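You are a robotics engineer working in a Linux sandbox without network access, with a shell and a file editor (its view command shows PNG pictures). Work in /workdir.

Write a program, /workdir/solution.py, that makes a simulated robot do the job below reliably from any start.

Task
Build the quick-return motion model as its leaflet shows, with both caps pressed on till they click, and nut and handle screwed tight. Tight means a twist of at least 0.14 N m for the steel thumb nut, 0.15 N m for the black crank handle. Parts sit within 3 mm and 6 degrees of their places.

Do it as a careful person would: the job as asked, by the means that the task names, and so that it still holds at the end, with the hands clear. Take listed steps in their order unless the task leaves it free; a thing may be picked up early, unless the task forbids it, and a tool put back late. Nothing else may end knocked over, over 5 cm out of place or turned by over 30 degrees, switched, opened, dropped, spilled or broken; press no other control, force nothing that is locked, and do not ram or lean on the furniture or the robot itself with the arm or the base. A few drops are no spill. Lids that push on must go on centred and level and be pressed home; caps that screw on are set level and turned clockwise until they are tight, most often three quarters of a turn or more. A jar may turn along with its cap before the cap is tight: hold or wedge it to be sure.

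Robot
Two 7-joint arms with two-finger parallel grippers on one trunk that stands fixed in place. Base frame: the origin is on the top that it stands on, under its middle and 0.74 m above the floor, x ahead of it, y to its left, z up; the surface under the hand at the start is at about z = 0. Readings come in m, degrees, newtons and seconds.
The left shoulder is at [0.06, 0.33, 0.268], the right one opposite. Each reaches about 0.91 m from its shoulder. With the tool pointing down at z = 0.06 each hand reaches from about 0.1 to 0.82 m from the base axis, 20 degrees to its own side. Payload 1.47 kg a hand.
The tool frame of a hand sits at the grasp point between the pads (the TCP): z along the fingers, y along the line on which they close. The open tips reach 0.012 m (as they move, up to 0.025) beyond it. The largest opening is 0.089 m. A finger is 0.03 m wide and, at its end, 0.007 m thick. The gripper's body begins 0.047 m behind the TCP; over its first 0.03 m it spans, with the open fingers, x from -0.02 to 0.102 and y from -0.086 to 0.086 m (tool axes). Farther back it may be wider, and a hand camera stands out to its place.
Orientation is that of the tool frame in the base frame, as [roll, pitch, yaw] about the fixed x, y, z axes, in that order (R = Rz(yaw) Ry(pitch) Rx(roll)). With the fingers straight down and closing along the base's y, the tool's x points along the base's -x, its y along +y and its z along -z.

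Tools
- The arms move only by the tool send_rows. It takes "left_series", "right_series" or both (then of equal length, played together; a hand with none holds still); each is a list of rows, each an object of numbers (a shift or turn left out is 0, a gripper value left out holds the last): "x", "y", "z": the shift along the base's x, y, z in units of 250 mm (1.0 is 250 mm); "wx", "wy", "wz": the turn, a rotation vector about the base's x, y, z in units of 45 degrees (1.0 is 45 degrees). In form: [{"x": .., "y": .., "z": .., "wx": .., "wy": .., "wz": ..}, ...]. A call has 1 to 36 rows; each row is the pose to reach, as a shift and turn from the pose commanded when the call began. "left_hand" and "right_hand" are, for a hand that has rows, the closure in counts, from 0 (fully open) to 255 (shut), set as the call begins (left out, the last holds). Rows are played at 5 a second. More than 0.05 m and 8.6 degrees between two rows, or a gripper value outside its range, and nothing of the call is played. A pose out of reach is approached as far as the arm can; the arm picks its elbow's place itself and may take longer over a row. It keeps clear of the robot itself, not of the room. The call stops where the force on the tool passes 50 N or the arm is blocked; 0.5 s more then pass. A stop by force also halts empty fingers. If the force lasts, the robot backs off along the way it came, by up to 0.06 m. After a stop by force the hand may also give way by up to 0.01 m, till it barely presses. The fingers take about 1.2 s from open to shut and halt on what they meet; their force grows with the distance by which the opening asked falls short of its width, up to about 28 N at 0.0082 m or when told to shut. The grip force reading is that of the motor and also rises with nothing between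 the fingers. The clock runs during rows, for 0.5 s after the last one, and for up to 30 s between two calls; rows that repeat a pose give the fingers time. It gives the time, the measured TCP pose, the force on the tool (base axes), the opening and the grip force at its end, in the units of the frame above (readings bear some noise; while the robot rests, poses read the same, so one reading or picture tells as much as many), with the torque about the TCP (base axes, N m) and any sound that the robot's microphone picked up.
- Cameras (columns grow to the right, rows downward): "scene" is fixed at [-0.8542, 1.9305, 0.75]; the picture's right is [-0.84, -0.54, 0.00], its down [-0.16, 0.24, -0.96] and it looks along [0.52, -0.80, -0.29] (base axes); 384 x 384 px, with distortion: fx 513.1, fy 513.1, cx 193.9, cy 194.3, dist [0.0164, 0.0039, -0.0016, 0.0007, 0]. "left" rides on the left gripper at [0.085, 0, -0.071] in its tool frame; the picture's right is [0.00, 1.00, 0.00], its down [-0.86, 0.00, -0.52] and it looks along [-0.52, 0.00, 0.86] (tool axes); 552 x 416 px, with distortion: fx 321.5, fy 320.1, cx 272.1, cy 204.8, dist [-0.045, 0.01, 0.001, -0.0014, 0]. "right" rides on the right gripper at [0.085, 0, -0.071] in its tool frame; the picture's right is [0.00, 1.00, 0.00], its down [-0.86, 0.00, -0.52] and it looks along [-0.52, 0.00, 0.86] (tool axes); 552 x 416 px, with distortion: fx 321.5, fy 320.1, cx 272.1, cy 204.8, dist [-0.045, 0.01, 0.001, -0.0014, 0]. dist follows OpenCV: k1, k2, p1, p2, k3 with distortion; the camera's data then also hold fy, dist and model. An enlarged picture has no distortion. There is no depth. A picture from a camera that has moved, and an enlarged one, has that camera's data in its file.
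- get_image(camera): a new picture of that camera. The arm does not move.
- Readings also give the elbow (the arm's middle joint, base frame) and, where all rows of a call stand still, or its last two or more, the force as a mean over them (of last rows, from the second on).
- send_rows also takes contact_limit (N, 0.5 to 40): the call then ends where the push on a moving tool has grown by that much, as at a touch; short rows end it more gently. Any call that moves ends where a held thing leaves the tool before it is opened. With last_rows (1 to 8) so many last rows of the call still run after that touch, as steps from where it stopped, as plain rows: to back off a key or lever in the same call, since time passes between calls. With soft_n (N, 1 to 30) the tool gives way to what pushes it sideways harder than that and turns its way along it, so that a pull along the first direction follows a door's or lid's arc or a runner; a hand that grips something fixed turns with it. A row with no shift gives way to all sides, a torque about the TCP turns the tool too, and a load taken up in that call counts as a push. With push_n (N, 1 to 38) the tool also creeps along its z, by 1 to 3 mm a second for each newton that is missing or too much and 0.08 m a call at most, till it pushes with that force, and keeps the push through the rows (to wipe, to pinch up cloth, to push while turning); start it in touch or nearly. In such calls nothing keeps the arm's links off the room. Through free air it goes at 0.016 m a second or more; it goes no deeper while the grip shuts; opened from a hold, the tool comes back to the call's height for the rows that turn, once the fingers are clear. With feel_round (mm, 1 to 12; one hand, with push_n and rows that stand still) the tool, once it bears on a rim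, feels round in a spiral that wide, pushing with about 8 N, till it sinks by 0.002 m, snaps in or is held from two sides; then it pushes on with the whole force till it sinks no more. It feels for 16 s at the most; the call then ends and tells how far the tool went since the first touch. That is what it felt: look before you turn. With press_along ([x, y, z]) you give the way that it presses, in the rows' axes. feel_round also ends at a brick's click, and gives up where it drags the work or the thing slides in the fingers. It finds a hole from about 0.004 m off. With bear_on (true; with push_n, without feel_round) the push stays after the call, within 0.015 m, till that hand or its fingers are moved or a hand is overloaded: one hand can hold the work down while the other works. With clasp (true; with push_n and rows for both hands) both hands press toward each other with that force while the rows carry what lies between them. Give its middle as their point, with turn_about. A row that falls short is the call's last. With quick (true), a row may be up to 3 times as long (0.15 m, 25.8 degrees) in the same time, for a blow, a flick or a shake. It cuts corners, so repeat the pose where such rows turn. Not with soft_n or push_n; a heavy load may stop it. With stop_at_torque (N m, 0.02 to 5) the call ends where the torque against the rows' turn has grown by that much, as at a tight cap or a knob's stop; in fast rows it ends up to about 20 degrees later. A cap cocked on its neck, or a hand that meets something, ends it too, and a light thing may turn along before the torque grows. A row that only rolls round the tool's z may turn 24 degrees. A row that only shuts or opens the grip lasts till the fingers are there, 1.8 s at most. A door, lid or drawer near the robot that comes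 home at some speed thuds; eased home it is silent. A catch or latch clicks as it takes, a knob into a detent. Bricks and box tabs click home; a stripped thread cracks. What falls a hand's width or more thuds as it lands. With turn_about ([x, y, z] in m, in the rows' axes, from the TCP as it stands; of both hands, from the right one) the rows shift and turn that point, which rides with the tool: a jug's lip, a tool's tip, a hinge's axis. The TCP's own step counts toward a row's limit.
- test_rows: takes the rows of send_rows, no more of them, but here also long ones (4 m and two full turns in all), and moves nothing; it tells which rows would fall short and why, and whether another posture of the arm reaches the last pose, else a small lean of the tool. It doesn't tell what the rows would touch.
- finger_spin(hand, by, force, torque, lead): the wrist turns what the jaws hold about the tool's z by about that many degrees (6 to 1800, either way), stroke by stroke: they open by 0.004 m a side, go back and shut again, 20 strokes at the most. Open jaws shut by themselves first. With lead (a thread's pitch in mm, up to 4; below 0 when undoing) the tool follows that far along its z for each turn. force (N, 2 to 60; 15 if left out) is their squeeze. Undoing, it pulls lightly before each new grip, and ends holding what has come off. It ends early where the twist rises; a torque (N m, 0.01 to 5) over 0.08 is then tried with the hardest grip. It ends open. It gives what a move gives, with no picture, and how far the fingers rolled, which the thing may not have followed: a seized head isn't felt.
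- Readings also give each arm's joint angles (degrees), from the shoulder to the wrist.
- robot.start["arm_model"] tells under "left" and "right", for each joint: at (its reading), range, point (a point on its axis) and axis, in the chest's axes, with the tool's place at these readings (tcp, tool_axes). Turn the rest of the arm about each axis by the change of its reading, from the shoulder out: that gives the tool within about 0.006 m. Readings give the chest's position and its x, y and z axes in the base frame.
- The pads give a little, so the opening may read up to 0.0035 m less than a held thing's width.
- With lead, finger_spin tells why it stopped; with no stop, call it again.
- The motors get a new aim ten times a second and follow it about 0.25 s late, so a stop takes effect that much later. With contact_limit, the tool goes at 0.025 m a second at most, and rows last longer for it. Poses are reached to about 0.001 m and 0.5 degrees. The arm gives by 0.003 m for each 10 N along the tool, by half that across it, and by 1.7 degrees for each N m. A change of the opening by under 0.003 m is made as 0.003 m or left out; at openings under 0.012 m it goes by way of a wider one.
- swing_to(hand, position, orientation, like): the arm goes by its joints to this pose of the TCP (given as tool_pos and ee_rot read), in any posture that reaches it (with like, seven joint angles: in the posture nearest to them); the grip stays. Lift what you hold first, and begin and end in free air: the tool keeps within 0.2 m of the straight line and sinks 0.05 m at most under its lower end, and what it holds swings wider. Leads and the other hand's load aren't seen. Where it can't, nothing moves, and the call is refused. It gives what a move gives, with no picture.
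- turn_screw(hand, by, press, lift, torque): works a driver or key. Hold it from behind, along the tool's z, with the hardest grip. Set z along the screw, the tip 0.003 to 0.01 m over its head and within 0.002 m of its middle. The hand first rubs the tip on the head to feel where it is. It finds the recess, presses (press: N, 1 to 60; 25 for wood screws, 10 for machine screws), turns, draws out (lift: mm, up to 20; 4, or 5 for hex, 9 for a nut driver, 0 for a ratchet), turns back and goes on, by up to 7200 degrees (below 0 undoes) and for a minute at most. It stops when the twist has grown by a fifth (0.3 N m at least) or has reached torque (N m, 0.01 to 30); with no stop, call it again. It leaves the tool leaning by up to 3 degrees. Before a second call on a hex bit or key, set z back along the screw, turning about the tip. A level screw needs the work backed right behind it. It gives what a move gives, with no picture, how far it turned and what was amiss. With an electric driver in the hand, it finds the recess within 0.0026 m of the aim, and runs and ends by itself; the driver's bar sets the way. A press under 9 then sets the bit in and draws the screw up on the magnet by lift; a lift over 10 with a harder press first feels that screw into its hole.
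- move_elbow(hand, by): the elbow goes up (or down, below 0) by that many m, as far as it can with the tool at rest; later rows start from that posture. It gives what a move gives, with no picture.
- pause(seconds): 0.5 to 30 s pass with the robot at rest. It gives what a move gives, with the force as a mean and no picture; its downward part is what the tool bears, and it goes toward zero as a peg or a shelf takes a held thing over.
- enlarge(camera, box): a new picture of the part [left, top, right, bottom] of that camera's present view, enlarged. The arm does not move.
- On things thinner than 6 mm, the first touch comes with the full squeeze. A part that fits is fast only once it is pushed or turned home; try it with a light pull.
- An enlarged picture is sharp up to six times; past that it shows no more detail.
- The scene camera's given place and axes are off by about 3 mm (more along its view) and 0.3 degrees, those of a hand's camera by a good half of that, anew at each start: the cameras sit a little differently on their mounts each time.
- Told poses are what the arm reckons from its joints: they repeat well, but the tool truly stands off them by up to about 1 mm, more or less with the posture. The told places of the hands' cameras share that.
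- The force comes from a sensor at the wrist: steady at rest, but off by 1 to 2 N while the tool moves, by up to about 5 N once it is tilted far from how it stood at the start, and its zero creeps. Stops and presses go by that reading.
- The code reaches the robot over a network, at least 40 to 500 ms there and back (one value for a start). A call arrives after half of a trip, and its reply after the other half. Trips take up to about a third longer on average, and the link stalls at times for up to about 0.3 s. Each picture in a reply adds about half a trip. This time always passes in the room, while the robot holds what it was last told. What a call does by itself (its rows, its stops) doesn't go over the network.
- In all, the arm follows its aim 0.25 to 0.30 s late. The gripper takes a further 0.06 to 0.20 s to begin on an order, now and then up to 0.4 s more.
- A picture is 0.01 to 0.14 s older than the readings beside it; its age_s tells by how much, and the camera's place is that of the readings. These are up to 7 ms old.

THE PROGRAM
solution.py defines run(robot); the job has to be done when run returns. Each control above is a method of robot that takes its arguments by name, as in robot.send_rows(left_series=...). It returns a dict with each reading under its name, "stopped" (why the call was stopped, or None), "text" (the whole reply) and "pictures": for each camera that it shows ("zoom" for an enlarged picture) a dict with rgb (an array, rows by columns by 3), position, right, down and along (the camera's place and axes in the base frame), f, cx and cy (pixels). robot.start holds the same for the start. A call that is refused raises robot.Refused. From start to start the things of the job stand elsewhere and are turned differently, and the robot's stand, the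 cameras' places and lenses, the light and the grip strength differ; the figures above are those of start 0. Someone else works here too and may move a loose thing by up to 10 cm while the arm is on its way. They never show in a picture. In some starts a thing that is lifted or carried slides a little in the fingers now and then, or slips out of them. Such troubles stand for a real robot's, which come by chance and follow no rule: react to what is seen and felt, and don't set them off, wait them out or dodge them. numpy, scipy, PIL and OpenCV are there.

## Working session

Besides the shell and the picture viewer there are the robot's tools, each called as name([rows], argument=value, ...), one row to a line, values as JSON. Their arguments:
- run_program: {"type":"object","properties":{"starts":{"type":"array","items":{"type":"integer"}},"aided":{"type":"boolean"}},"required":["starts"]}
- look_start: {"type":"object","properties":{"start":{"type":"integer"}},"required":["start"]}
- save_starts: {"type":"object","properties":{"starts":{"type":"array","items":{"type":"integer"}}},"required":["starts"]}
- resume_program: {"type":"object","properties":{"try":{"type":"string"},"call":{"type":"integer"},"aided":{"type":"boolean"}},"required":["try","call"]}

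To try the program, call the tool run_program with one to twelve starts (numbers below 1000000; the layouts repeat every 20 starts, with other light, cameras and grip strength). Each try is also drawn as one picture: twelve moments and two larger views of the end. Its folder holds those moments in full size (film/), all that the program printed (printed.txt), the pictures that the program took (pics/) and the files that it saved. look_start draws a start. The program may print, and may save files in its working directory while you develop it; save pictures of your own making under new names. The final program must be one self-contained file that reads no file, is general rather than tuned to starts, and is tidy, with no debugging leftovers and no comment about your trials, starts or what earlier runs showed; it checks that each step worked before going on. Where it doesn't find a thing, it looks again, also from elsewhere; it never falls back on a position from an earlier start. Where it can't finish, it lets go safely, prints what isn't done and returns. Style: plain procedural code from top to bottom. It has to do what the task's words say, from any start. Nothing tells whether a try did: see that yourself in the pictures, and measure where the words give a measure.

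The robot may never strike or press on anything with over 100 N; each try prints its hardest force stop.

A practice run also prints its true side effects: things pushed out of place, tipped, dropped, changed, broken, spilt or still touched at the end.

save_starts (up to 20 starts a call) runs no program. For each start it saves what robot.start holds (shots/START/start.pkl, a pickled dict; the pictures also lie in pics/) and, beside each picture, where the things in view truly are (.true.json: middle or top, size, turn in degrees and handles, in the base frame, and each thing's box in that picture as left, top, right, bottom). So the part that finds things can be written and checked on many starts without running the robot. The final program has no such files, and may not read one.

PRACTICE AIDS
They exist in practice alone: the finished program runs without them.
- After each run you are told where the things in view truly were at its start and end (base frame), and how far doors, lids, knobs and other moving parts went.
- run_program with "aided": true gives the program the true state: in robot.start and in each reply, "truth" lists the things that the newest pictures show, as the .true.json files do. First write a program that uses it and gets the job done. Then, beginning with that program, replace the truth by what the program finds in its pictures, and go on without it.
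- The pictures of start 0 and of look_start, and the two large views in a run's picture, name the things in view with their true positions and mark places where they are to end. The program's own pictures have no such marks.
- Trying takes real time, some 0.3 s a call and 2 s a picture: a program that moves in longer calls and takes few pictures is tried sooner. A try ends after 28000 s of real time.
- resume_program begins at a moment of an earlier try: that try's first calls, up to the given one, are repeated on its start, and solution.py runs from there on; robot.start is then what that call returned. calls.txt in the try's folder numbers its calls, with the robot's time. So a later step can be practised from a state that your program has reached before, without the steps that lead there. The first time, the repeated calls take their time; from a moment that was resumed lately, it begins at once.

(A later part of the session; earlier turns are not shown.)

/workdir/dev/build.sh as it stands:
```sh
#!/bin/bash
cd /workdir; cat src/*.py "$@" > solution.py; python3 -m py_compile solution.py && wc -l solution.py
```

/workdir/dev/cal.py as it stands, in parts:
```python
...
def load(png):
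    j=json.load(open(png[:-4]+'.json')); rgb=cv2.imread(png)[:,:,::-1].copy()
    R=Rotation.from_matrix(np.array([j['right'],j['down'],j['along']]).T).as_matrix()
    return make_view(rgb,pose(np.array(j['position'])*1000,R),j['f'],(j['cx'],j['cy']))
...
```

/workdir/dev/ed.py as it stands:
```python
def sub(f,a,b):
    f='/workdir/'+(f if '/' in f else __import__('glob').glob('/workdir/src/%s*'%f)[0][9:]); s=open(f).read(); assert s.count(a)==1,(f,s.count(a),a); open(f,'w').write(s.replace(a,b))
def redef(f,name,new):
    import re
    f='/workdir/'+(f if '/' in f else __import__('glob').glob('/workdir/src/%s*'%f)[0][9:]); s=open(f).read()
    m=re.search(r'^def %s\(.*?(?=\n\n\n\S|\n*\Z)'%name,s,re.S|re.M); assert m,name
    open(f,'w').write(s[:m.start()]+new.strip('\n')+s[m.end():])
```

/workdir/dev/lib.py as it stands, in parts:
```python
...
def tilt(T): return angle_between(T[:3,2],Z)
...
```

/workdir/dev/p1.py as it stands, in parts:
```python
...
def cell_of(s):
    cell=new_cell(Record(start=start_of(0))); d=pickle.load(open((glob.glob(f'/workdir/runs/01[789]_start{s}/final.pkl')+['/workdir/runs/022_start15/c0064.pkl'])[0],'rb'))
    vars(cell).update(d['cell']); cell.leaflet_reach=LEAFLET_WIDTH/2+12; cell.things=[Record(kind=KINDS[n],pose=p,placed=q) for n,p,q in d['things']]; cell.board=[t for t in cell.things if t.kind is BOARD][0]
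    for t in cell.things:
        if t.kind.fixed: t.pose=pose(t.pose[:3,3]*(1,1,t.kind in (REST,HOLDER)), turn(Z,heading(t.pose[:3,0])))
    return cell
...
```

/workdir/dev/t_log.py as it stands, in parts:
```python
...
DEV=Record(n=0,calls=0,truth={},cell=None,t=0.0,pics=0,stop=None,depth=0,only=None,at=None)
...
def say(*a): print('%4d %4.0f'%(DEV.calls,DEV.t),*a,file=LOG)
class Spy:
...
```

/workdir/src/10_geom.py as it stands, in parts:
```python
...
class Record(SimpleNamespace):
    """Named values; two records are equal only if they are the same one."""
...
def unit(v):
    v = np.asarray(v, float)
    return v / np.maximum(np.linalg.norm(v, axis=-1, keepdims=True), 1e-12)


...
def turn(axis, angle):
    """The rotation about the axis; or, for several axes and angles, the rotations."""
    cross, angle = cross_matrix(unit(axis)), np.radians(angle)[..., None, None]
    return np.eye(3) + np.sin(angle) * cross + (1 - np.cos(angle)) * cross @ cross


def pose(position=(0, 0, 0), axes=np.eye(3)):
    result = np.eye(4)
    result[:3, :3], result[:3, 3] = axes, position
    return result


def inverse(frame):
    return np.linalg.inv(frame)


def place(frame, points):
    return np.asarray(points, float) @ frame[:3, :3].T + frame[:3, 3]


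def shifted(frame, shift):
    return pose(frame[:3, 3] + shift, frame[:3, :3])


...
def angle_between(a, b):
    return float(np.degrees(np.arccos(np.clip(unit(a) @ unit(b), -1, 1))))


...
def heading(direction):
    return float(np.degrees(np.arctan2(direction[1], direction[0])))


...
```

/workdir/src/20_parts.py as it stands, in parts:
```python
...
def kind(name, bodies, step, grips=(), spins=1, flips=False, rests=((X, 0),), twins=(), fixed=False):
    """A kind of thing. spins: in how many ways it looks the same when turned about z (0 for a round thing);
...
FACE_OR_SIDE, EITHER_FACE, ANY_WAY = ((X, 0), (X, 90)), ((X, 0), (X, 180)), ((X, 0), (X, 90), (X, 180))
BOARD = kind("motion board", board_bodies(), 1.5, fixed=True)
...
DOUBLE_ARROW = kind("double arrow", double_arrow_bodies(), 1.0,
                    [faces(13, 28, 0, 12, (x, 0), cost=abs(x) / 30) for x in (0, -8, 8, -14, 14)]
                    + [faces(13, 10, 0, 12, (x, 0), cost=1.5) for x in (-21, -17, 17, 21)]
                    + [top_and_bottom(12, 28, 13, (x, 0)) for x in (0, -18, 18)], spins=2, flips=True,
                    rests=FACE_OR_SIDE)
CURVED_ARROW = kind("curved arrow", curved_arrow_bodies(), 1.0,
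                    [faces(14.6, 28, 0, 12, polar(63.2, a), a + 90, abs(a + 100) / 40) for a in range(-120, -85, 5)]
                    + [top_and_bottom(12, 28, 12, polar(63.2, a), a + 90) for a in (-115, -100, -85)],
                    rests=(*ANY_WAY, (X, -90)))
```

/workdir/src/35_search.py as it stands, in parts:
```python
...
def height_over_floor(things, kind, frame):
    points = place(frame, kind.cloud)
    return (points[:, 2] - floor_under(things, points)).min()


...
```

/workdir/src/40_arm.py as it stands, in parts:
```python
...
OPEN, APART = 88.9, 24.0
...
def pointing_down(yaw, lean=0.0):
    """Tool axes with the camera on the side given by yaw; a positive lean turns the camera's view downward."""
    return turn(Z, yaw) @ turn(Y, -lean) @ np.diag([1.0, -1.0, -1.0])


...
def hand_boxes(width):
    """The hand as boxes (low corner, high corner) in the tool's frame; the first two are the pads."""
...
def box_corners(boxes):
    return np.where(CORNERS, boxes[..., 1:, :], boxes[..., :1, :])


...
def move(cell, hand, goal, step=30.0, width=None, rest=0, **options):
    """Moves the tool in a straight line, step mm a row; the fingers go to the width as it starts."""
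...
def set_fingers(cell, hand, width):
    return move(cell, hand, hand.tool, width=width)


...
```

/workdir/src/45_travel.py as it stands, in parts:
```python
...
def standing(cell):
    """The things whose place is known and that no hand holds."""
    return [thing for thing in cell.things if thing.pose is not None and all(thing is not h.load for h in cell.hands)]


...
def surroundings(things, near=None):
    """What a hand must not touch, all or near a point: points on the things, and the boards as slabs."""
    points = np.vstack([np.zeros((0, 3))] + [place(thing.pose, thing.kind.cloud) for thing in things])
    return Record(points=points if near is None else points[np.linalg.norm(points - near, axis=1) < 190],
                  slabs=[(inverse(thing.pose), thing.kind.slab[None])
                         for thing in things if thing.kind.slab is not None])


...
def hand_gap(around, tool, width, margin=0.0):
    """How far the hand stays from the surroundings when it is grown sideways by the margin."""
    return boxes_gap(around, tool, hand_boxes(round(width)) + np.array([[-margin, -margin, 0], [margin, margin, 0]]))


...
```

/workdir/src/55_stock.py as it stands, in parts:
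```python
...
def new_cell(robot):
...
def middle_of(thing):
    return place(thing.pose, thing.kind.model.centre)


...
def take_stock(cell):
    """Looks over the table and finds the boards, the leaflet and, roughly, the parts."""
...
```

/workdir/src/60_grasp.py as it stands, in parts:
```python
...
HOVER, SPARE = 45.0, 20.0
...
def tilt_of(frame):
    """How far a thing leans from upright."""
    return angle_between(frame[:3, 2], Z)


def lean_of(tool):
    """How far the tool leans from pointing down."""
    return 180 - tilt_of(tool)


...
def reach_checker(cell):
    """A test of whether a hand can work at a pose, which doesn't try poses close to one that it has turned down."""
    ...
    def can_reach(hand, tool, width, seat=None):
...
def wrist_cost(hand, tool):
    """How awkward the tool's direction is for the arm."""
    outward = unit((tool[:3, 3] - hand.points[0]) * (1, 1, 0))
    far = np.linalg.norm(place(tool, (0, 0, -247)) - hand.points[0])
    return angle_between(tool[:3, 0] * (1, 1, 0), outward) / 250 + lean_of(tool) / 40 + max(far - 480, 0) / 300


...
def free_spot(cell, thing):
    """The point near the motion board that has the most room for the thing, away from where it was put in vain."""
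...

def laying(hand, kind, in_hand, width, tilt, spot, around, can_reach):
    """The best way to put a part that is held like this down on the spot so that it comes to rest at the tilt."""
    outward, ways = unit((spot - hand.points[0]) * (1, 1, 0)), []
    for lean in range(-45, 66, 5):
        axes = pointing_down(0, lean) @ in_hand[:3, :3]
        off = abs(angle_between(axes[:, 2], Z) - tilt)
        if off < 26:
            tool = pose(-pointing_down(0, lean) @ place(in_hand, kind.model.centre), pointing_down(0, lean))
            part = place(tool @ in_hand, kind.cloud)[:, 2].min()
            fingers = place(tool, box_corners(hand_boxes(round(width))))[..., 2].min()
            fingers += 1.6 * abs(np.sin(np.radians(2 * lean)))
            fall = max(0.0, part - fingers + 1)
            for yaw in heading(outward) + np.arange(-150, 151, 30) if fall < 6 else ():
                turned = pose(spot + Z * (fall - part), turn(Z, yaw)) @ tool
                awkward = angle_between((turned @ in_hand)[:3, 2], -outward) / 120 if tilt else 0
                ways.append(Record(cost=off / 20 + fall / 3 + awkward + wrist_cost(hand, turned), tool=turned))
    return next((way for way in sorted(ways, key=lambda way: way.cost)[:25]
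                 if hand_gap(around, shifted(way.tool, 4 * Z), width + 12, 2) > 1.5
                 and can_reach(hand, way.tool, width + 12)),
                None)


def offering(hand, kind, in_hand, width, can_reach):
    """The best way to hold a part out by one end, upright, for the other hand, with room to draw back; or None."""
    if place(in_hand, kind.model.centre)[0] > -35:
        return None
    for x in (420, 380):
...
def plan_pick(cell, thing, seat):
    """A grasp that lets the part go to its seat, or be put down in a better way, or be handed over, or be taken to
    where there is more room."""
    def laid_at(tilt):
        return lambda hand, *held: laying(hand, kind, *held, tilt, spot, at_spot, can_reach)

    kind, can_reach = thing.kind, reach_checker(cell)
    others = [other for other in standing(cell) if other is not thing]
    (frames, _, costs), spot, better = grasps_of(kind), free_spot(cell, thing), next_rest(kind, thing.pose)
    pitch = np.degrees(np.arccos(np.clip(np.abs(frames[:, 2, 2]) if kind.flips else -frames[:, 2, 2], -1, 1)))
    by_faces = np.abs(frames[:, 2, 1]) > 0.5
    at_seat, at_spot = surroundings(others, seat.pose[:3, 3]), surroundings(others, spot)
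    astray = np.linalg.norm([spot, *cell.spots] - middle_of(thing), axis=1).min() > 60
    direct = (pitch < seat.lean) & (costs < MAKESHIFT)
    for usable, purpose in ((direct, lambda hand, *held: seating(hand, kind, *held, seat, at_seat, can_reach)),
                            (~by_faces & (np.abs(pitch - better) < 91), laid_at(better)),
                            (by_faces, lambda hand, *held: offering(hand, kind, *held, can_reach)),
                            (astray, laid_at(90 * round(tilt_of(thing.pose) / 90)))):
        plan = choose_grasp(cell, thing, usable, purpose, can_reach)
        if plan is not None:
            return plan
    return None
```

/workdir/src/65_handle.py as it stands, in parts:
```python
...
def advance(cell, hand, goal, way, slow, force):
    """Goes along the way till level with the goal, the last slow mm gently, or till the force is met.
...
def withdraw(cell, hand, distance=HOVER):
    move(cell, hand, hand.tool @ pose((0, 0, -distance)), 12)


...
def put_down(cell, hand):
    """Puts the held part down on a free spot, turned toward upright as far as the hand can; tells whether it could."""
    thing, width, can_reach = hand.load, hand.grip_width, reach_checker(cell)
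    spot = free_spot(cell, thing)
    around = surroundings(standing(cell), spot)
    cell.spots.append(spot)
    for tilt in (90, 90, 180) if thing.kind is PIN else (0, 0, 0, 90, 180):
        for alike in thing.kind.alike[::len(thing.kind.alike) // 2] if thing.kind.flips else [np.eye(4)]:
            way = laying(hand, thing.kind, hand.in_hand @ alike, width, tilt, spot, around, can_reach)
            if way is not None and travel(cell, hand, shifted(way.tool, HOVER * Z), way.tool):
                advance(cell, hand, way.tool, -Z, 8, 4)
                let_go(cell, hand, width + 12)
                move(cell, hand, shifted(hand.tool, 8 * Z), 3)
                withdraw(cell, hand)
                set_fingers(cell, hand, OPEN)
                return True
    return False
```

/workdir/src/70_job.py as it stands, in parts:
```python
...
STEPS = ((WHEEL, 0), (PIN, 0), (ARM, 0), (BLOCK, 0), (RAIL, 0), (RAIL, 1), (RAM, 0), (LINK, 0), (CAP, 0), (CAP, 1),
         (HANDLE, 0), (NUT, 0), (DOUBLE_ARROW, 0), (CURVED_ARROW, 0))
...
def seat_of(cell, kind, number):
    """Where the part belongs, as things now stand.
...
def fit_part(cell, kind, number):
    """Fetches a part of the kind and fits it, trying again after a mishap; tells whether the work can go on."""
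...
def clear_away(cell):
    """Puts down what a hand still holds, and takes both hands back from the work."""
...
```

```bash
cd /workdir && tail -32 dev/t_log.py | cut -c1-260; cat > /tmp/e.py <<'E'
exec(open('/workdir/dev/ed.py').read())
redef('60','laying','''def laying(hand, kind, in_hand, width, tilt, spot, around, can_reach):
    """The best way to put a part that is held like this down on the spot so that it comes to rest at the tilt.

    An arrow that is held on edge is let go with the hand rolled so far that it falls onto its bottom face.
    """
    outward, ways = unit((spot - hand.points[0]) * (1, 1, 0)), []
    topple = kind in ARROWS and tilt == 0 and abs(in_hand[1, 2]) > 0.5
    for lean, roll in itertools.product(range(-45, 66, 5), (-45, 45) if topple else (0,)):
        axes = turn(X, roll) @ pointing_down(0, lean)
        off = abs(angle_between(axes @ in_hand[:3, 2], Z) - tilt - abs(roll))
        if off < 26:
            tool = pose(-axes @ place(in_hand, kind.model.centre), axes)
            part = place(tool @ in_hand, kind.cloud)[:, 2].min()
            fingers = place(tool, box_corners(hand_boxes(round(width + 12 * topple))))[..., 2].min()
            fingers += 1.6 * abs(np.sin(np.radians(2 * lean)))
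            fall = max(0.0, part - fingers + 1)
            for yaw in heading(outward) + np.arange(-150, 151, 30) if fall < 6 + 4 * topple else ():
                turned = pose(spot + Z * (fall - part), turn(Z, yaw)) @ tool
                awkward = angle_between((turned @ in_hand)[:3, 2], -outward) / 120 if tilt else 0
                drop = fall - part * topple
                ways.append(Record(cost=off / 20 + drop / 3 + awkward + wrist_cost(hand, turned), tool=turned))
    return next((way for way in sorted(ways, key=lambda way: way.cost)[:25]
                 if hand_gap(around, shifted(way.tool, 4 * Z), width + 12, 2) > 1.5
                 and can_reach(hand, way.tool, width + 12)),
                None)
''')
sub('60',"(~by_faces & (np.abs(pitch - better) < 91), laid_at(better)),","((~by_faces | (kind in ARROWS)) & (np.abs(pitch - better) < 91), laid_at(better)),")
sub('20',"rests=(*ANY_WAY, (X, -90)))\n","rests=(*ANY_WAY, (X, -90)))\nARROWS = (DOUBLE_ARROW, CURVED_ARROW)\n")
sub('65','''                move(cell, hand, shifted(hand.tool, 8 * Z), 3)
                withdraw(cell, hand)
''','''                if abs(hand.tool[2, 1]) < 0.3:  # a rolled hand has a finger under the part
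                    move(cell, hand, shifted(hand.tool, 8 * Z), 3)
                withdraw(cell, hand)
''')
E
python3 /tmp/e.py; cat dev/lib.py | head -12 | cut -c1-200; cat > dev/r6.py <<'E'
import sys
__name__='x'; exec(open('/workdir/dev/p1.py').read())
rng=np.random.default_rng(1)
for s in map(int,sys.argv[1:]):
    cell=cell_of(s)
    for k,n in STEPS[:-2]:
        th=[t for t in cell.things if t.kind is k and not t.placed][0]; th.pose=seat_of(cell,k,n).pose; th.placed=True
    for k,roll in ((CURVED_ARROW,90),(CURVED_ARROW,-90),(DOUBLE_ARROW,90)):
        th=[t for t in cell.things if t.kind is k][0]; old=th.pose; m=middle_of(th)
        # the resting pose on edge: the turn about its normal that puts its middle lowest
        cands=[turn(X,roll)@turn(Z,a) for a in range(-30,31)]
        R=turn(Z,rng.uniform(0,360))@max(cands,key=lambda R:((k.cloud-k.model.centre)@R[2]).min())
        th.pose=pose(m-R@k.model.centre,R); th.pose=shifted(th.pose,-Z*height_over_floor(standing(cell),k,th.pose))
        t=time.time(); p=plan_pick(cell,th,seat_of(cell,k,0))
        if p is None: print(s,k.name,roll,'NONE'); th.pose=old; continue
        spot=free_spot(cell,th); w=laying(p.hand,k,inverse(p.frame),p.width,0,spot,surroundings([o for o in cell.things if o is not th],spot),reach_checker(cell))
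        f=None if w is None else w.tool@inverse(p.frame)
        print(s,k.name,roll,p.hand.name,'lean %.0f'%lean_of(th.pose@p.frame),'cost %.1f'%p.cost,None if w is None else 'lay lean %.0f tilt %.0f fall %.1f mid %.1f'%(lean_of(w.tool),tilt_of(f),place(f,k.cloud)[:,2].min()-spot[2],place(f,k.model.centre)[2]-spot[2]),'%.1fs'%(time.time()-t),flush=True)
        th.pose=old
E
OMP_NUM_THREADS=1 timeout 550 python3 dev/r6.py 9 0 3 6 12 8
```

```text
@wrap('adjust')
def _(f,cell,hand,goal):
    r=f(cell,hand,goal); say('  adjust',r,'res',(hand.tool[:3,3]-goal[:3,3]).round(2).tolist(),'%.2f'%turn_size(hand.tool[:3,:3]@goal[:3,:3].T)); return r
@wrap('press_on')
def _(f,cell,hand,seat):
    r=f(cell,hand,seat); say('  press_on',r,'height %.1f'%(hand.tool[2,3]-finger_tip(0)-seat.pose[2,3]-13)); return r
@wrap('steady_arm')
def _(f,cell,hand,seat):
    r=f(cell,hand,seat); hand=other_hand(cell,hand); say('  steady',r,hand.name,'height %.1f'%(hand.tool[2,3]-finger_tip(0)-placed(cell,ARM)[0].pose[2,3]-8),hand.force); return r
@wrap('true_pose')
def _(f,cell,thing,frame,views):
    r=f(cell,thing,frame,views); say('  true_pose e%.2f'%r[1],'d',place(r[0],thing.kind.model.centre)-place(frame,thing.kind.model.centre),Rotation.from_matrix(r[0][:3,:3]@frame[:3,:3].T).as_rotvec(degrees=True),true_err(thing.kind,r[0]),'arm',[t.get('tilt') f
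@wrap('screw_on')
def _(f,cell,hand,*a):
    z=hand.tool[2,3]; r=f(cell,hand,*a); say('  screw_on',r,'sank %.1f'%(z-hand.tool[2,3])); return r
for nm in ('clear_after_slip','hand_over','shove','uncover','find_board_again','locate','set_in'):
    @wrap(nm)
    def _(f,*a,nm=nm):
        r=f(*a)
        if nm not in ('locate','set_in') or not r: say(' '+nm.upper(),r)
        return r
@wrap('cut_up')
def _(f,hand,goal,joints):
    r=f(hand,goal,joints)
    if len(r)>1: say('   CUT',len(r),hand.name,hand.joints,joints,hand.tool[:3,3],goal[:3,3])
    return r
@wrap('swing')
def _(f,cell,hand,goal,joints):
    a,p,t0,cpu=hand.joints,hand.tool[:3,3],DEV.t,min(30,time.process_time()-getattr(DEV,'cpu',0)); r=f(cell,hand,goal,joints)
    res=DEV.t-t0-cpu-0.86-0.0194*np.abs(hand.joints-a).max()
    print(DEV.calls,hand.name,'%.2f %.2f'%(res,cpu),a,joints,hand.joints,p,goal[:3,3],file=SW); return r
SW=open('swings.txt','w',buffering=1)
import glob,pickle,json,sys,time
for f in sorted(glob.glob('/workdir/src/*.py')): exec(compile(open(f).read(),f,'exec'))
def start_of(s): return pickle.load(open(f'/workdir/shots/{s}/start.pkl','rb'))
def truth_of(s):
    seen={}
    for c in ['scene','left','right']:
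        for t in json.load(open(f'/workdir/shots/{s%20}/pics/000_{c}.true.json'))['things']: seen[(t['name'],tuple(t['centre']))]=t
    return list(seen.values())
np.set_printoptions(precision=2,suppress=True,linewidth=200)
def draw(view,items,k=1,others=(),im=None):
    if im is None: im=cv2.resize(np.clip(view.rgb[:,:,::-1],0,255).astype(np.uint8),None,fx=k,fy=k,interpolation=cv2.INTER_CUBIC)
    for model,T in items:
9 curved arrow 90 right lean 10 cost 8.1 lay lean 45 tilt 45 fall 0.4 mid 17.5 21.5s
9 curved arrow -90 right lean 5 cost 6.7 lay lean 45 tilt 45 fall 0.0 mid 15.3 46.6s
9 double arrow 90 right lean 0 cost 8.0 lay lean 45 tilt 45 fall 0.1 mid 13.7 43.8s
0 curved arrow 90 right lean 10 cost 7.8 lay lean 45 tilt 45 fall 0.4 mid 17.5 18.6s
0 curved arrow -90 right lean 5 cost 6.7 lay lean 45 tilt 45 fall 0.0 mid 15.3 50.2s
0 double arrow 90 right lean 0 cost 7.5 lay lean 45 tilt 45 fall 0.1 mid 13.7 57.5s
3 curved arrow 90 right lean 10 cost 8.1 lay lean 45 tilt 45 fall 0.4 mid 17.5 35.9s
3 curved arrow -90 right lean 5 cost 6.7 lay lean 45 tilt 45 fall 0.0 mid 15.3 82.6s
3 double arrow 90 right lean 15 cost 7.9 lay lean 45 tilt 45 fall -0.0 mid 17.2 34.0s
6 curved arrow 90 right lean 10 cost 8.1 lay lean 45 tilt 45 fall 0.4 mid 17.5 19.6s
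6 curved arrow -90 right lean 5 cost 6.9 lay lean 45 tilt 45 fall 0.0 mid 15.3 53.8s
6 double arrow 90 right lean 0 cost 7.9 lay lean 45 tilt 45 fall 0.1 mid 13.7 58.8s
```

```bash
cd /workdir && cat > /tmp/e.py <<'E'
exec(open('/workdir/dev/ed.py').read())
sub('60','''                drop = fall - part * topple
''','''                drop = fall + topple * max(-part - 17, 0)
''')
E
python3 /tmp/e.py; OMP_NUM_THREADS=1 timeout 550 python3 dev/r6.py 9 3; grep -n "def run\|wrap('run')\|wrap('fit_part')" -A14 dev/t_log.py | cut -c1-250 | head -50
```

```text
9 curved arrow 90 right lean 10 cost 2.5 lay lean 45 tilt 45 fall 0.4 mid 17.5 2.2s
9 curved arrow -90 right lean 5 cost 1.5 lay lean 45 tilt 45 fall 0.0 mid 15.3 1.2s
9 double arrow 90 right lean 0 cost 2.4 lay lean 46 tilt 45 fall 0.3 mid 17.8 4.3s
3 curved arrow 90 right lean 10 cost 2.3 lay lean 45 tilt 45 fall 0.4 mid 17.5 1.7s
3 curved arrow -90 right lean 5 cost 1.7 lay lean 45 tilt 45 fall 0.0 mid 15.3 2.0s
3 double arrow 90 right lean 15 cost 2.1 lay lean 45 tilt 45 fall -0.0 mid 17.2 2.1s
118:@wrap('fit_part')
119-def _(f,cell,kind,number):
120-    if len(placed(cell,kind))>number: return True
121-    if DEV.only is not None and kind not in DEV.only: return DEV.stop is None
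122-    checkpoint(cell,'c%04d.pkl'%DEV.calls); say('STEP',kind.name,number); r=f(cell,kind,number)
123-    if not r: say('FAILED',kind.name)
124-    return r and kind is not DEV.stop
125-if os.path.exists('/workdir/dev/conf.py'): exec(open('/workdir/dev/conf.py').read())
126:@wrap('run')
127-def _(f,robot):
128-    robot=Spy(robot); t=time.time()
129-    if getattr(DEV,'resume',None):
130-        st=robot.start; robot.start=dict(pickle.load(open('/workdir/shots/0/start.pkl','rb')),**{k:v for k,v in st.items() if k!='pictures'})
131-        globals()['take_stock']=lambda cell:(restore(cell,DEV.resume),take_readings(cell,st),True)[-1]
132-    try: f(robot)
133-    except Exception: say(traceback.format_exc()); print('CRASH')
134-    say('END real %.0f cpu %.0f rss %d'%(time.time()-t,time.process_time(),__import__('resource').getrusage(0).ru_maxrss/1000))
135-@wrap('adjust')
136-def _(f,cell,hand,goal):
137-    r=f(cell,hand,goal); say('  adjust',r,'res',(hand.tool[:3,3]-goal[:3,3]).round(2).tolist(),'%.2f'%turn_size(hand.tool[:3,:3]@goal[:3,:3].T)); return r
138-@wrap('press_on')
139-def _(f,cell,hand,seat):
140-    r=f(cell,hand,seat); say('  press_on',r,'height %.1f'%(hand.tool[2,3]-finger_tip(0)-seat.pose[2,3]-13)); return r
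```

```bash
cd /workdir && cat > dev/t_arrow.py <<'E'

def arrow_truth(): return [(t['centre'],t.get('yaw'),t.get('tilt'),t.get('size')) for t in DEV.truth if t['name']=='curved red arrow']
def shot(cell,hand,name):
    r=cell.robot.enlarge(camera=hand.name,box=[150,150,400,340]); cv2.imwrite('p_%s.png'%name,r['pictures']['zoom']['rgb'][...,::-1])
    say('PROBE',name,'tool',hand.tool[:3,3],Rotation.from_matrix(hand.tool[:3,:3]).as_euler('xyz',degrees=True),'w %.1f'%hand.width,'F',hand.force,arrow_truth())
def run(robot):
    robot=Spy(robot); st=robot.start
    robot.start=dict(pickle.load(open('/workdir/shots/9/start.pkl','rb')),**{k:v for k,v in st.items() if k!='pictures'})
    try:
        cell=new_cell(robot); hand=cell.hands[1]
        if DEV.probe:
            opening=hand.width; shot(cell,hand,'hover'); goal=hand.tool@pose((0,0,HOVER))
            say('left',advance(cell,hand,goal,goal[:3,2],6,5)); shot(cell,hand,'down')
            set_fingers(cell,hand,0); shot(cell,hand,'shut')
            set_fingers(cell,hand,opening); shot(cell,hand,'open'); withdraw(cell,hand); set_fingers(cell,hand,OPEN); shot(cell,hand,'up')
        move(cell,hand,shifted(hand.tool,120*Z),12)
        rest=[t for t in cell.things if t.kind not in (BOARD,CURVED_ARROW)]
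        cell.things=[t for t in cell.things if t not in rest]
        say('stock',take_stock(cell)); cell.things+=rest
        for k,n in STEPS[:-1]:
            th=[t for t in rest if t.kind is k and not t.placed][0]; p=seat_of(cell,k,n).pose; th.pose=p; th.placed=True
        say('fit',fit_part(cell,CURVED_ARROW,0)); clear_away(cell)
    except Exception: say(traceback.format_exc()); print('CRASH')
DEV.probe=True
E
dev/build.sh dev/t_log.py dev/t_arrow.py
```

```text
2935 solution.py
```

resume_program(try="071_start189", call=578, aided=true)

```text
start 189: the program ran to its end; ended at 1091 s after 109 calls; force stops 0; side effects: none; picture: runs/072_start189/film.png
truly, at the start (base frame, m): motion board middle [0.311, -0.19, 0.028], turned -90.0 degrees; blue crank wheel middle [0.191, 0.096, 0.027], turned 121.0 degrees; orange timing pin middle [0.404, 0.033, 0.026], turned 38.0 degrees; yellow slotted arm middle [0.38, 0.188, 0.02], turned -71.0 degrees; brass slide block middle [0.406, -0.004, 0.013], turned -75.0 degrees; guide rail middle [0.387, -0.641, 0.014], turned 162.0 degrees; guide rail middle [0.356, -0.401, 0.015], turned 63.0 degrees; green ram middle [0.298, -0.629, 0.03], turned 136.0 degrees; black link middle [0.271, -0.583, 0.021], turned 0.0 degrees; curved red arrow middle [0.408, -0.508, 0.014], turned 39.0 degrees; double red arrow middle [0.497, -0.588, 0.014], turned 13.0 degrees; white push cap middle [0.497, 0.054, 0.015], turned -131.0 degrees; white push cap middle [0.475, 0.206, 0.015], turned 60.0 degrees; steel thumb nut middle [0.383, 0.069, 0.015], turned 15.0 degrees; black crank handle middle [0.515, 0.151, 0.019], turned 178.0 degrees; motion model leaflet middle [0.628, -0.202, 0.133], turned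 -90.0 degrees
truly, at the end (base frame, m): motion board middle [0.311, -0.19, 0.028], turned -90.0 degrees; blue crank wheel middle [0.343, -0.16, 0.038], turned -91.0 degrees; orange timing pin middle [0.31, -0.16, 0.026], turned 11.0 degrees; yellow slotted arm middle [0.364, -0.16, 0.049], turned -78.0 degrees; brass slide block middle [0.365, -0.161, 0.042], turned -168.0 degrees; guide rail middle [0.275, -0.294, 0.023], turned -90.0 degrees; guide rail middle [0.275, -0.254, 0.023], turned 90.0 degrees; green ram middle [0.314, -0.275, 0.038], turned -90.0 degrees; black link middle [0.35, -0.267, 0.048], turned 12.0 degrees; curved red arrow middle [0.286, -0.158, 0.022], turned -90.0 degrees; double red arrow middle [0.275, -0.326, 0.022], turned 90.0 degrees; white push cap middle [0.386, -0.26, 0.058], turned -161.0 degrees; white push cap middle [0.314, -0.275, 0.058], turned 14.0 degrees; steel thumb nut middle [0.342, -0.06, 0.051], turned -2.0 degrees; black crank handle middle [0.365, -0.161, 0.058], turned 126.0 degrees; motion model leaflet middle [0.628, -0.202, 0.133], turned -90.0 degrees
```

```bash
cd /workdir; cut -c1-330 runs/072_start189/log.txt; python3 - <<'E'
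import cv2,numpy as np,glob
d='/workdir/runs/072_start189/'
ims=[cv2.resize(cv2.imread(d+'p_%s.png'%n),(400,302)) for n in('hover','down','shut','open','up')]
ims.append(ims[0]*0)
cv2.imwrite('/workdir/v/a.png',np.vstack([np.hstack(ims[:3]),np.hstack(ims[3:])]))
E
```

```text
   1    0 PROBE hover tool [ 389.4 -523.2   79.7] [-180.    -0.1 -166.5] w 32.4 F [1.7 0.2 0. ] [([0.408, -0.508, 0.014], 39.0, 0, [0.094, 0.033, 0.012])]
   3  991   advance left -0.3 F [1.6 0.2 0.2] off [-0.12, 0.32]
   3  991 left -0.30014819348814104
   4  991 PROBE down tool [ 389.2 -522.9   34.4] [-180.    -0.1 -166.5] w 32.4 F [1.6 0.2 0.2] [([0.408, -0.508, 0.014], 39.0, 0, [0.094, 0.033, 0.012])]
   6  992 PROBE shut tool [ 389.2 -522.9   34.4] [-180.    -0.1 -166.5] w 15.1 F [1.4 0.  0.2] [([0.408, -0.508, 0.014], 39.0, 0, [0.094, 0.033, 0.012])]
   8  994 PROBE open tool [ 389.2 -522.9   34.4] [-180.    -0.1 -166.5] w 32.4 F [1.5 0.2 0.2] [([0.408, -0.508, 0.014], 39.0, 0, [0.094, 0.033, 0.012])]
  11  997 PROBE up tool [ 388.9 -523.    80. ] [-179.9   -0.1 -166.5] w 88.8 F [ 1.4  0.2 -0.1] [([0.408, -0.508, 0.014], 39.0, 0, [0.094, 0.033, 0.012])]
  76 1033 stock True cpu 14 board [ 311.7 -190.3    0.6] -89.9 leaf [ 536.1 -200.7] [array([-1.4, -2.7, -0.5]), array([-1.8, -0.6,  0.1])]
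  76 1033 stock True
  76 1033 STEP curved arrow 0
  80 1045  inspect curved arrow True [ 408.  -507.8   13.9] s0.69 err [-0.   0.2 -0.1] tilt 0/0 cpu 1.4
  80 1045  plan right cost 2.11 open +18 pitch 0 lean 0 yaw -167 at [-26.7 -57.3   1.5] cpu 1.0
  84 1054   adjust True res [-0.02, -0.1, 0.56] 0.31
  86 1058   advance left 0.1 F [1.4 0.1 0. ] off [0.42, 0.22]
  87 1060  grip True w 15.1/14.6
  90 1064   load e0.70 d [-0.16, -0.07, -0.58] [-0.1 -0.  -0.2] err [-0.3  0.3  0.4] tilt 1/0 cpu 0.2
  95 1071   seat True board e0.53 d[-1.   0.4 -0.6] cpu 0.1
  98 1074   load e0.74 d [0.03, -0.0, -0.03] [-0.  0.  0.] err [-0.2  0.3  0.1] tilt 0/1 cpu 0.1
  99 1076   adjust True res [0.62, 0.37, 0.47] 0.15
 100 1079    . send_rows {'contact_limit': 5} | row 15 (right hand): TOUCH {} at [ 285.6 -133.5   44.5] F [1.5, -0.3, 1.0] M [-0.01, 0.21, -0.01] w 15.1 rot [179.9, 0.0, 64.8] 
 100 1079   advance left 2.3 F [ 1.5 -0.3  1. ] off [0.42, 0.07]
 100 1079   slide_on True short 2 height 0.3 goal z 42.2 err [-0.2  0.5 -2.2] tilt 0/1
 107 1086   true_pose e0.67 d [0.1 0.5 0.4] [ 1.1 -0.  -0.8] err [-0.1  0.9  0.2] tilt 1/0 arm [0]
 107 1086  seated True e0.62 d [-0.1  0.5  0. ] truth vs seat err [-0.2  0.5 -0.2] tilt 0/0
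 107 1086 fit True
```

View /workdir/v/a.png

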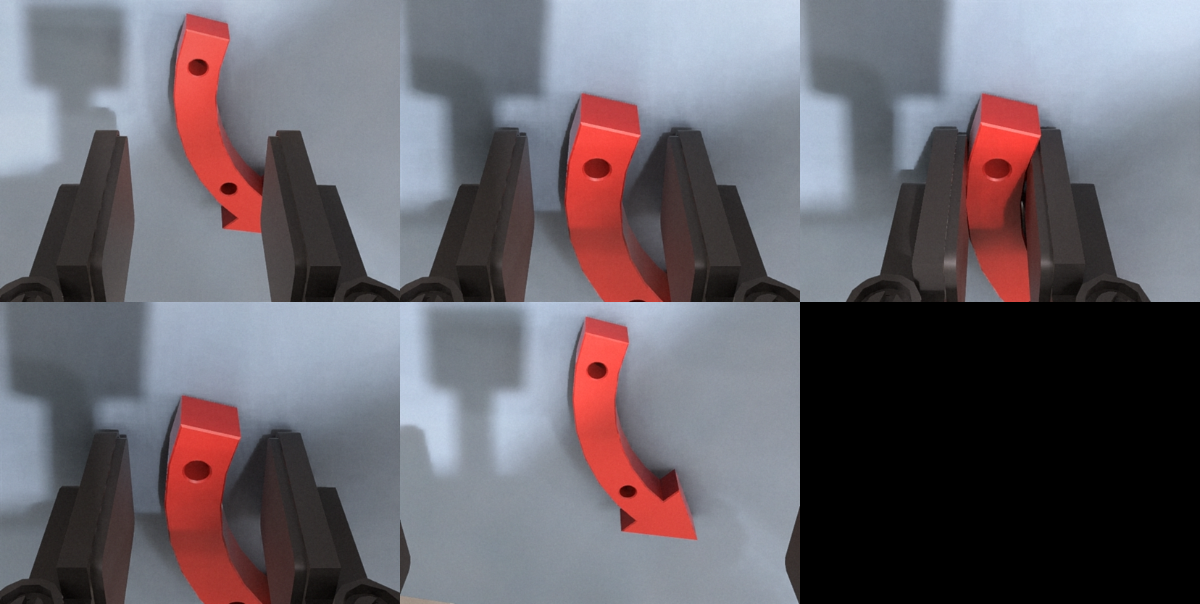

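```bash
cd /workdir && cp -r src bak/src16 && sed -i 's/^DEV.probe=True/DEV.probe=False/' dev/t_arrow.py && dev/build.sh dev/t_log.py dev/t_arrow.py
```

```text
2935 solution.py
```

resume_program(try="071_start189", call=584, aided=true)

```text
start 189: the program ran to its end; ended at 1146 s after 125 calls; force stops 0; side effects: none; picture: runs/073_start189/film.png
truly, at the start (base frame, m): motion board middle [0.311, -0.19, 0.028], turned -90.0 degrees; blue crank wheel middle [0.191, 0.096, 0.027], turned 121.0 degrees; orange timing pin middle [0.404, 0.033, 0.026], turned 38.0 degrees; yellow slotted arm middle [0.38, 0.188, 0.02], turned -71.0 degrees; brass slide block middle [0.406, -0.004, 0.013], turned -75.0 degrees; guide rail middle [0.387, -0.641, 0.014], turned 162.0 degrees; guide rail middle [0.356, -0.401, 0.015], turned 63.0 degrees; green ram middle [0.298, -0.629, 0.03], turned 136.0 degrees; black link middle [0.271, -0.583, 0.021], turned 0.0 degrees; curved red arrow middle [0.408, -0.508, 0.014], turned 39.0 degrees; double red arrow middle [0.497, -0.588, 0.014], turned 13.0 degrees; white push cap middle [0.497, 0.054, 0.015], turned -131.0 degrees; white push cap middle [0.475, 0.206, 0.015], turned 60.0 degrees; steel thumb nut middle [0.383, 0.069, 0.015], turned 15.0 degrees; black crank handle middle [0.515, 0.151, 0.019], turned 178.0 degrees; motion model leaflet middle [0.628, -0.202, 0.133], turned -90.0 degrees
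truly, at the end (base frame, m): motion board middle [0.311, -0.19, 0.028], turned -90.0 degrees; blue crank wheel middle [0.343, -0.16, 0.038], turned -91.0 degrees; orange timing pin middle [0.31, -0.16, 0.026], turned 11.0 degrees; yellow slotted arm middle [0.364, -0.16, 0.049], turned -78.0 degrees; brass slide block middle [0.365, -0.161, 0.042], turned -168.0 degrees; guide rail middle [0.275, -0.294, 0.023], turned -90.0 degrees; guide rail middle [0.275, -0.255, 0.023], turned 90.0 degrees; green ram middle [0.314, -0.275, 0.038], turned -90.0 degrees; black link middle [0.35, -0.267, 0.048], turned 12.0 degrees; curved red arrow middle [0.286, -0.158, 0.022], turned -90.0 degrees; double red arrow middle [0.275, -0.326, 0.022], turned 90.0 degrees; white push cap middle [0.386, -0.26, 0.058], turned -161.0 degrees; white push cap middle [0.314, -0.275, 0.058], turned 14.0 degrees; steel thumb nut middle [0.342, -0.06, 0.051], turned -2.0 degrees; black crank handle middle [0.365, -0.161, 0.058], turned 125.0 degrees; motion model leaflet middle [0.628, -0.202, 0.133], turned -90.0 degrees
```

```bash
cd /workdir && dev/build.sh; cut -c1-260 runs/073_start189/log.txt
```

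```text
2745 solution.py
  65 1037 stock True cpu 21 board [ 311.6 -190.    -0. ] -89.8 leaf [ 535.1 -200.5] [array([-1.3, -2.7, -0.5]), array([-2. , -0.5,  0.5])]
  65 1037 stock True
  65 1037 STEP curved arrow 0
  69 1052  inspect curved arrow True [ 395.9 -534.    21.6] s0.65 err [-0.1 -0.  -0.4] tilt 90/90 cpu 3.4
  69 1052  plan right cost 2.53 open +18 pitch 90 lean 9 yaw 45 at [-26.2 -63.3   6. ] cpu 2.4
  74 1064   adjust True res [-0.15, 0.12, 0.1] 0.27
  76 1068   advance left 0.3 F [ 1.4 -0.3 -0.1] off [0.14, 0.34]
  77 1070  grip True w 12.0/12.0
  81 1074   load e0.74 d [0.11, -0.03, 0.71] [-0.   0.6 -0. ] err [-0.2 -0.9 -0.9] tilt 90/90 cpu 0.4
  81 1074  HAND_OVER False
  84 1083   advance left 0.4 F [ 1.6 -0.1  0.3] off [-0.05, -0.29]
  87 1088  put_down True [311.1 108.1  73.1] lean 45
  97 1101  inspect curved arrow True [360.  126.8  13.6] s0.73 err [ 0.  -0.2 -0.4] tilt 0/0 cpu 5.2
  97 1101  plan left cost 2.23 open +18 pitch 0 lean 0 yaw 73 at [-26.7 -57.3   2.5] cpu 2.1
 101 1112   adjust True res [-0.26, 0.24, -0.05] 0.28
 103 1116   advance left 1.0 F [ 0.1  0.  -1. ] off [-0.11, -0.16]
 104 1117  grip True w 15.1/14.6
 107 1121   load e0.70 d [-0.14, -0.09, 0.16] [ 0.1  0.4 -0.6] err [ 0.4 -0.8 -1.1] tilt 0/0 cpu 0.4
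 111 1127   seat True board e0.54 d[-0.7  0.3 -0.3] cpu 0.2
 113 1128   load e0.70 d [0.02, 0.0, 0.11] [-0.  -0.  -0.1] err [-0.   0.1 -0.5] tilt 0/1 cpu 0.3
 114 1130   adjust True res [0.14, -0.38, 0.3] 0.15
 115 1132    . send_rows {'contact_limit': 5} | row 10 (left hand): TOUCH {} at [ 285.8 -133.2   52.5] F [0.2, 0.4, -1.2] M [0.06, 0.02, -0.01] w 15.1 rot [179.9, 0.5, -115.5] 
 115 1132   advance left 9.5 F [ 0.2  0.4 -1.2] off [0.24, 0.02]
 116 1135    . send_rows {'push_n': 10} |  {} at [ 286.  -133.4   44.3] F [-2.5, 5.5, 9.6] M [0.14, 0.03, -0.08] w 15.1 rot [179.9, 0.5, -115.6] 
 116 1135   slide_on True short 0 height -0.7 goal z 45.0 err [-0.   0.6 -0.3] tilt 0/0
 123 1142   true_pose e0.68 d [-0.  -0.2  0. ] [-0.2  0.1 -0.2] err [-0.1  0.3 -0.3] tilt 0/0 arm [0]
 123 1142  seated True e0.55 d [-0.  -0.2 -0. ] truth vs seat err [-0.   0.6 -0.3] tilt 0/0
 123 1142 fit True
```

```bash
cd /workdir && dev/build.sh; python3 /tmp/unused.py; awk 'length>120' solution.py | wc -l; grep -c "DEV\|truth\|pickle" solution.py; cp solution.py bak/solution_final_c.py
```

```text
2745 solution.py
[]
undefined []
0
0
```

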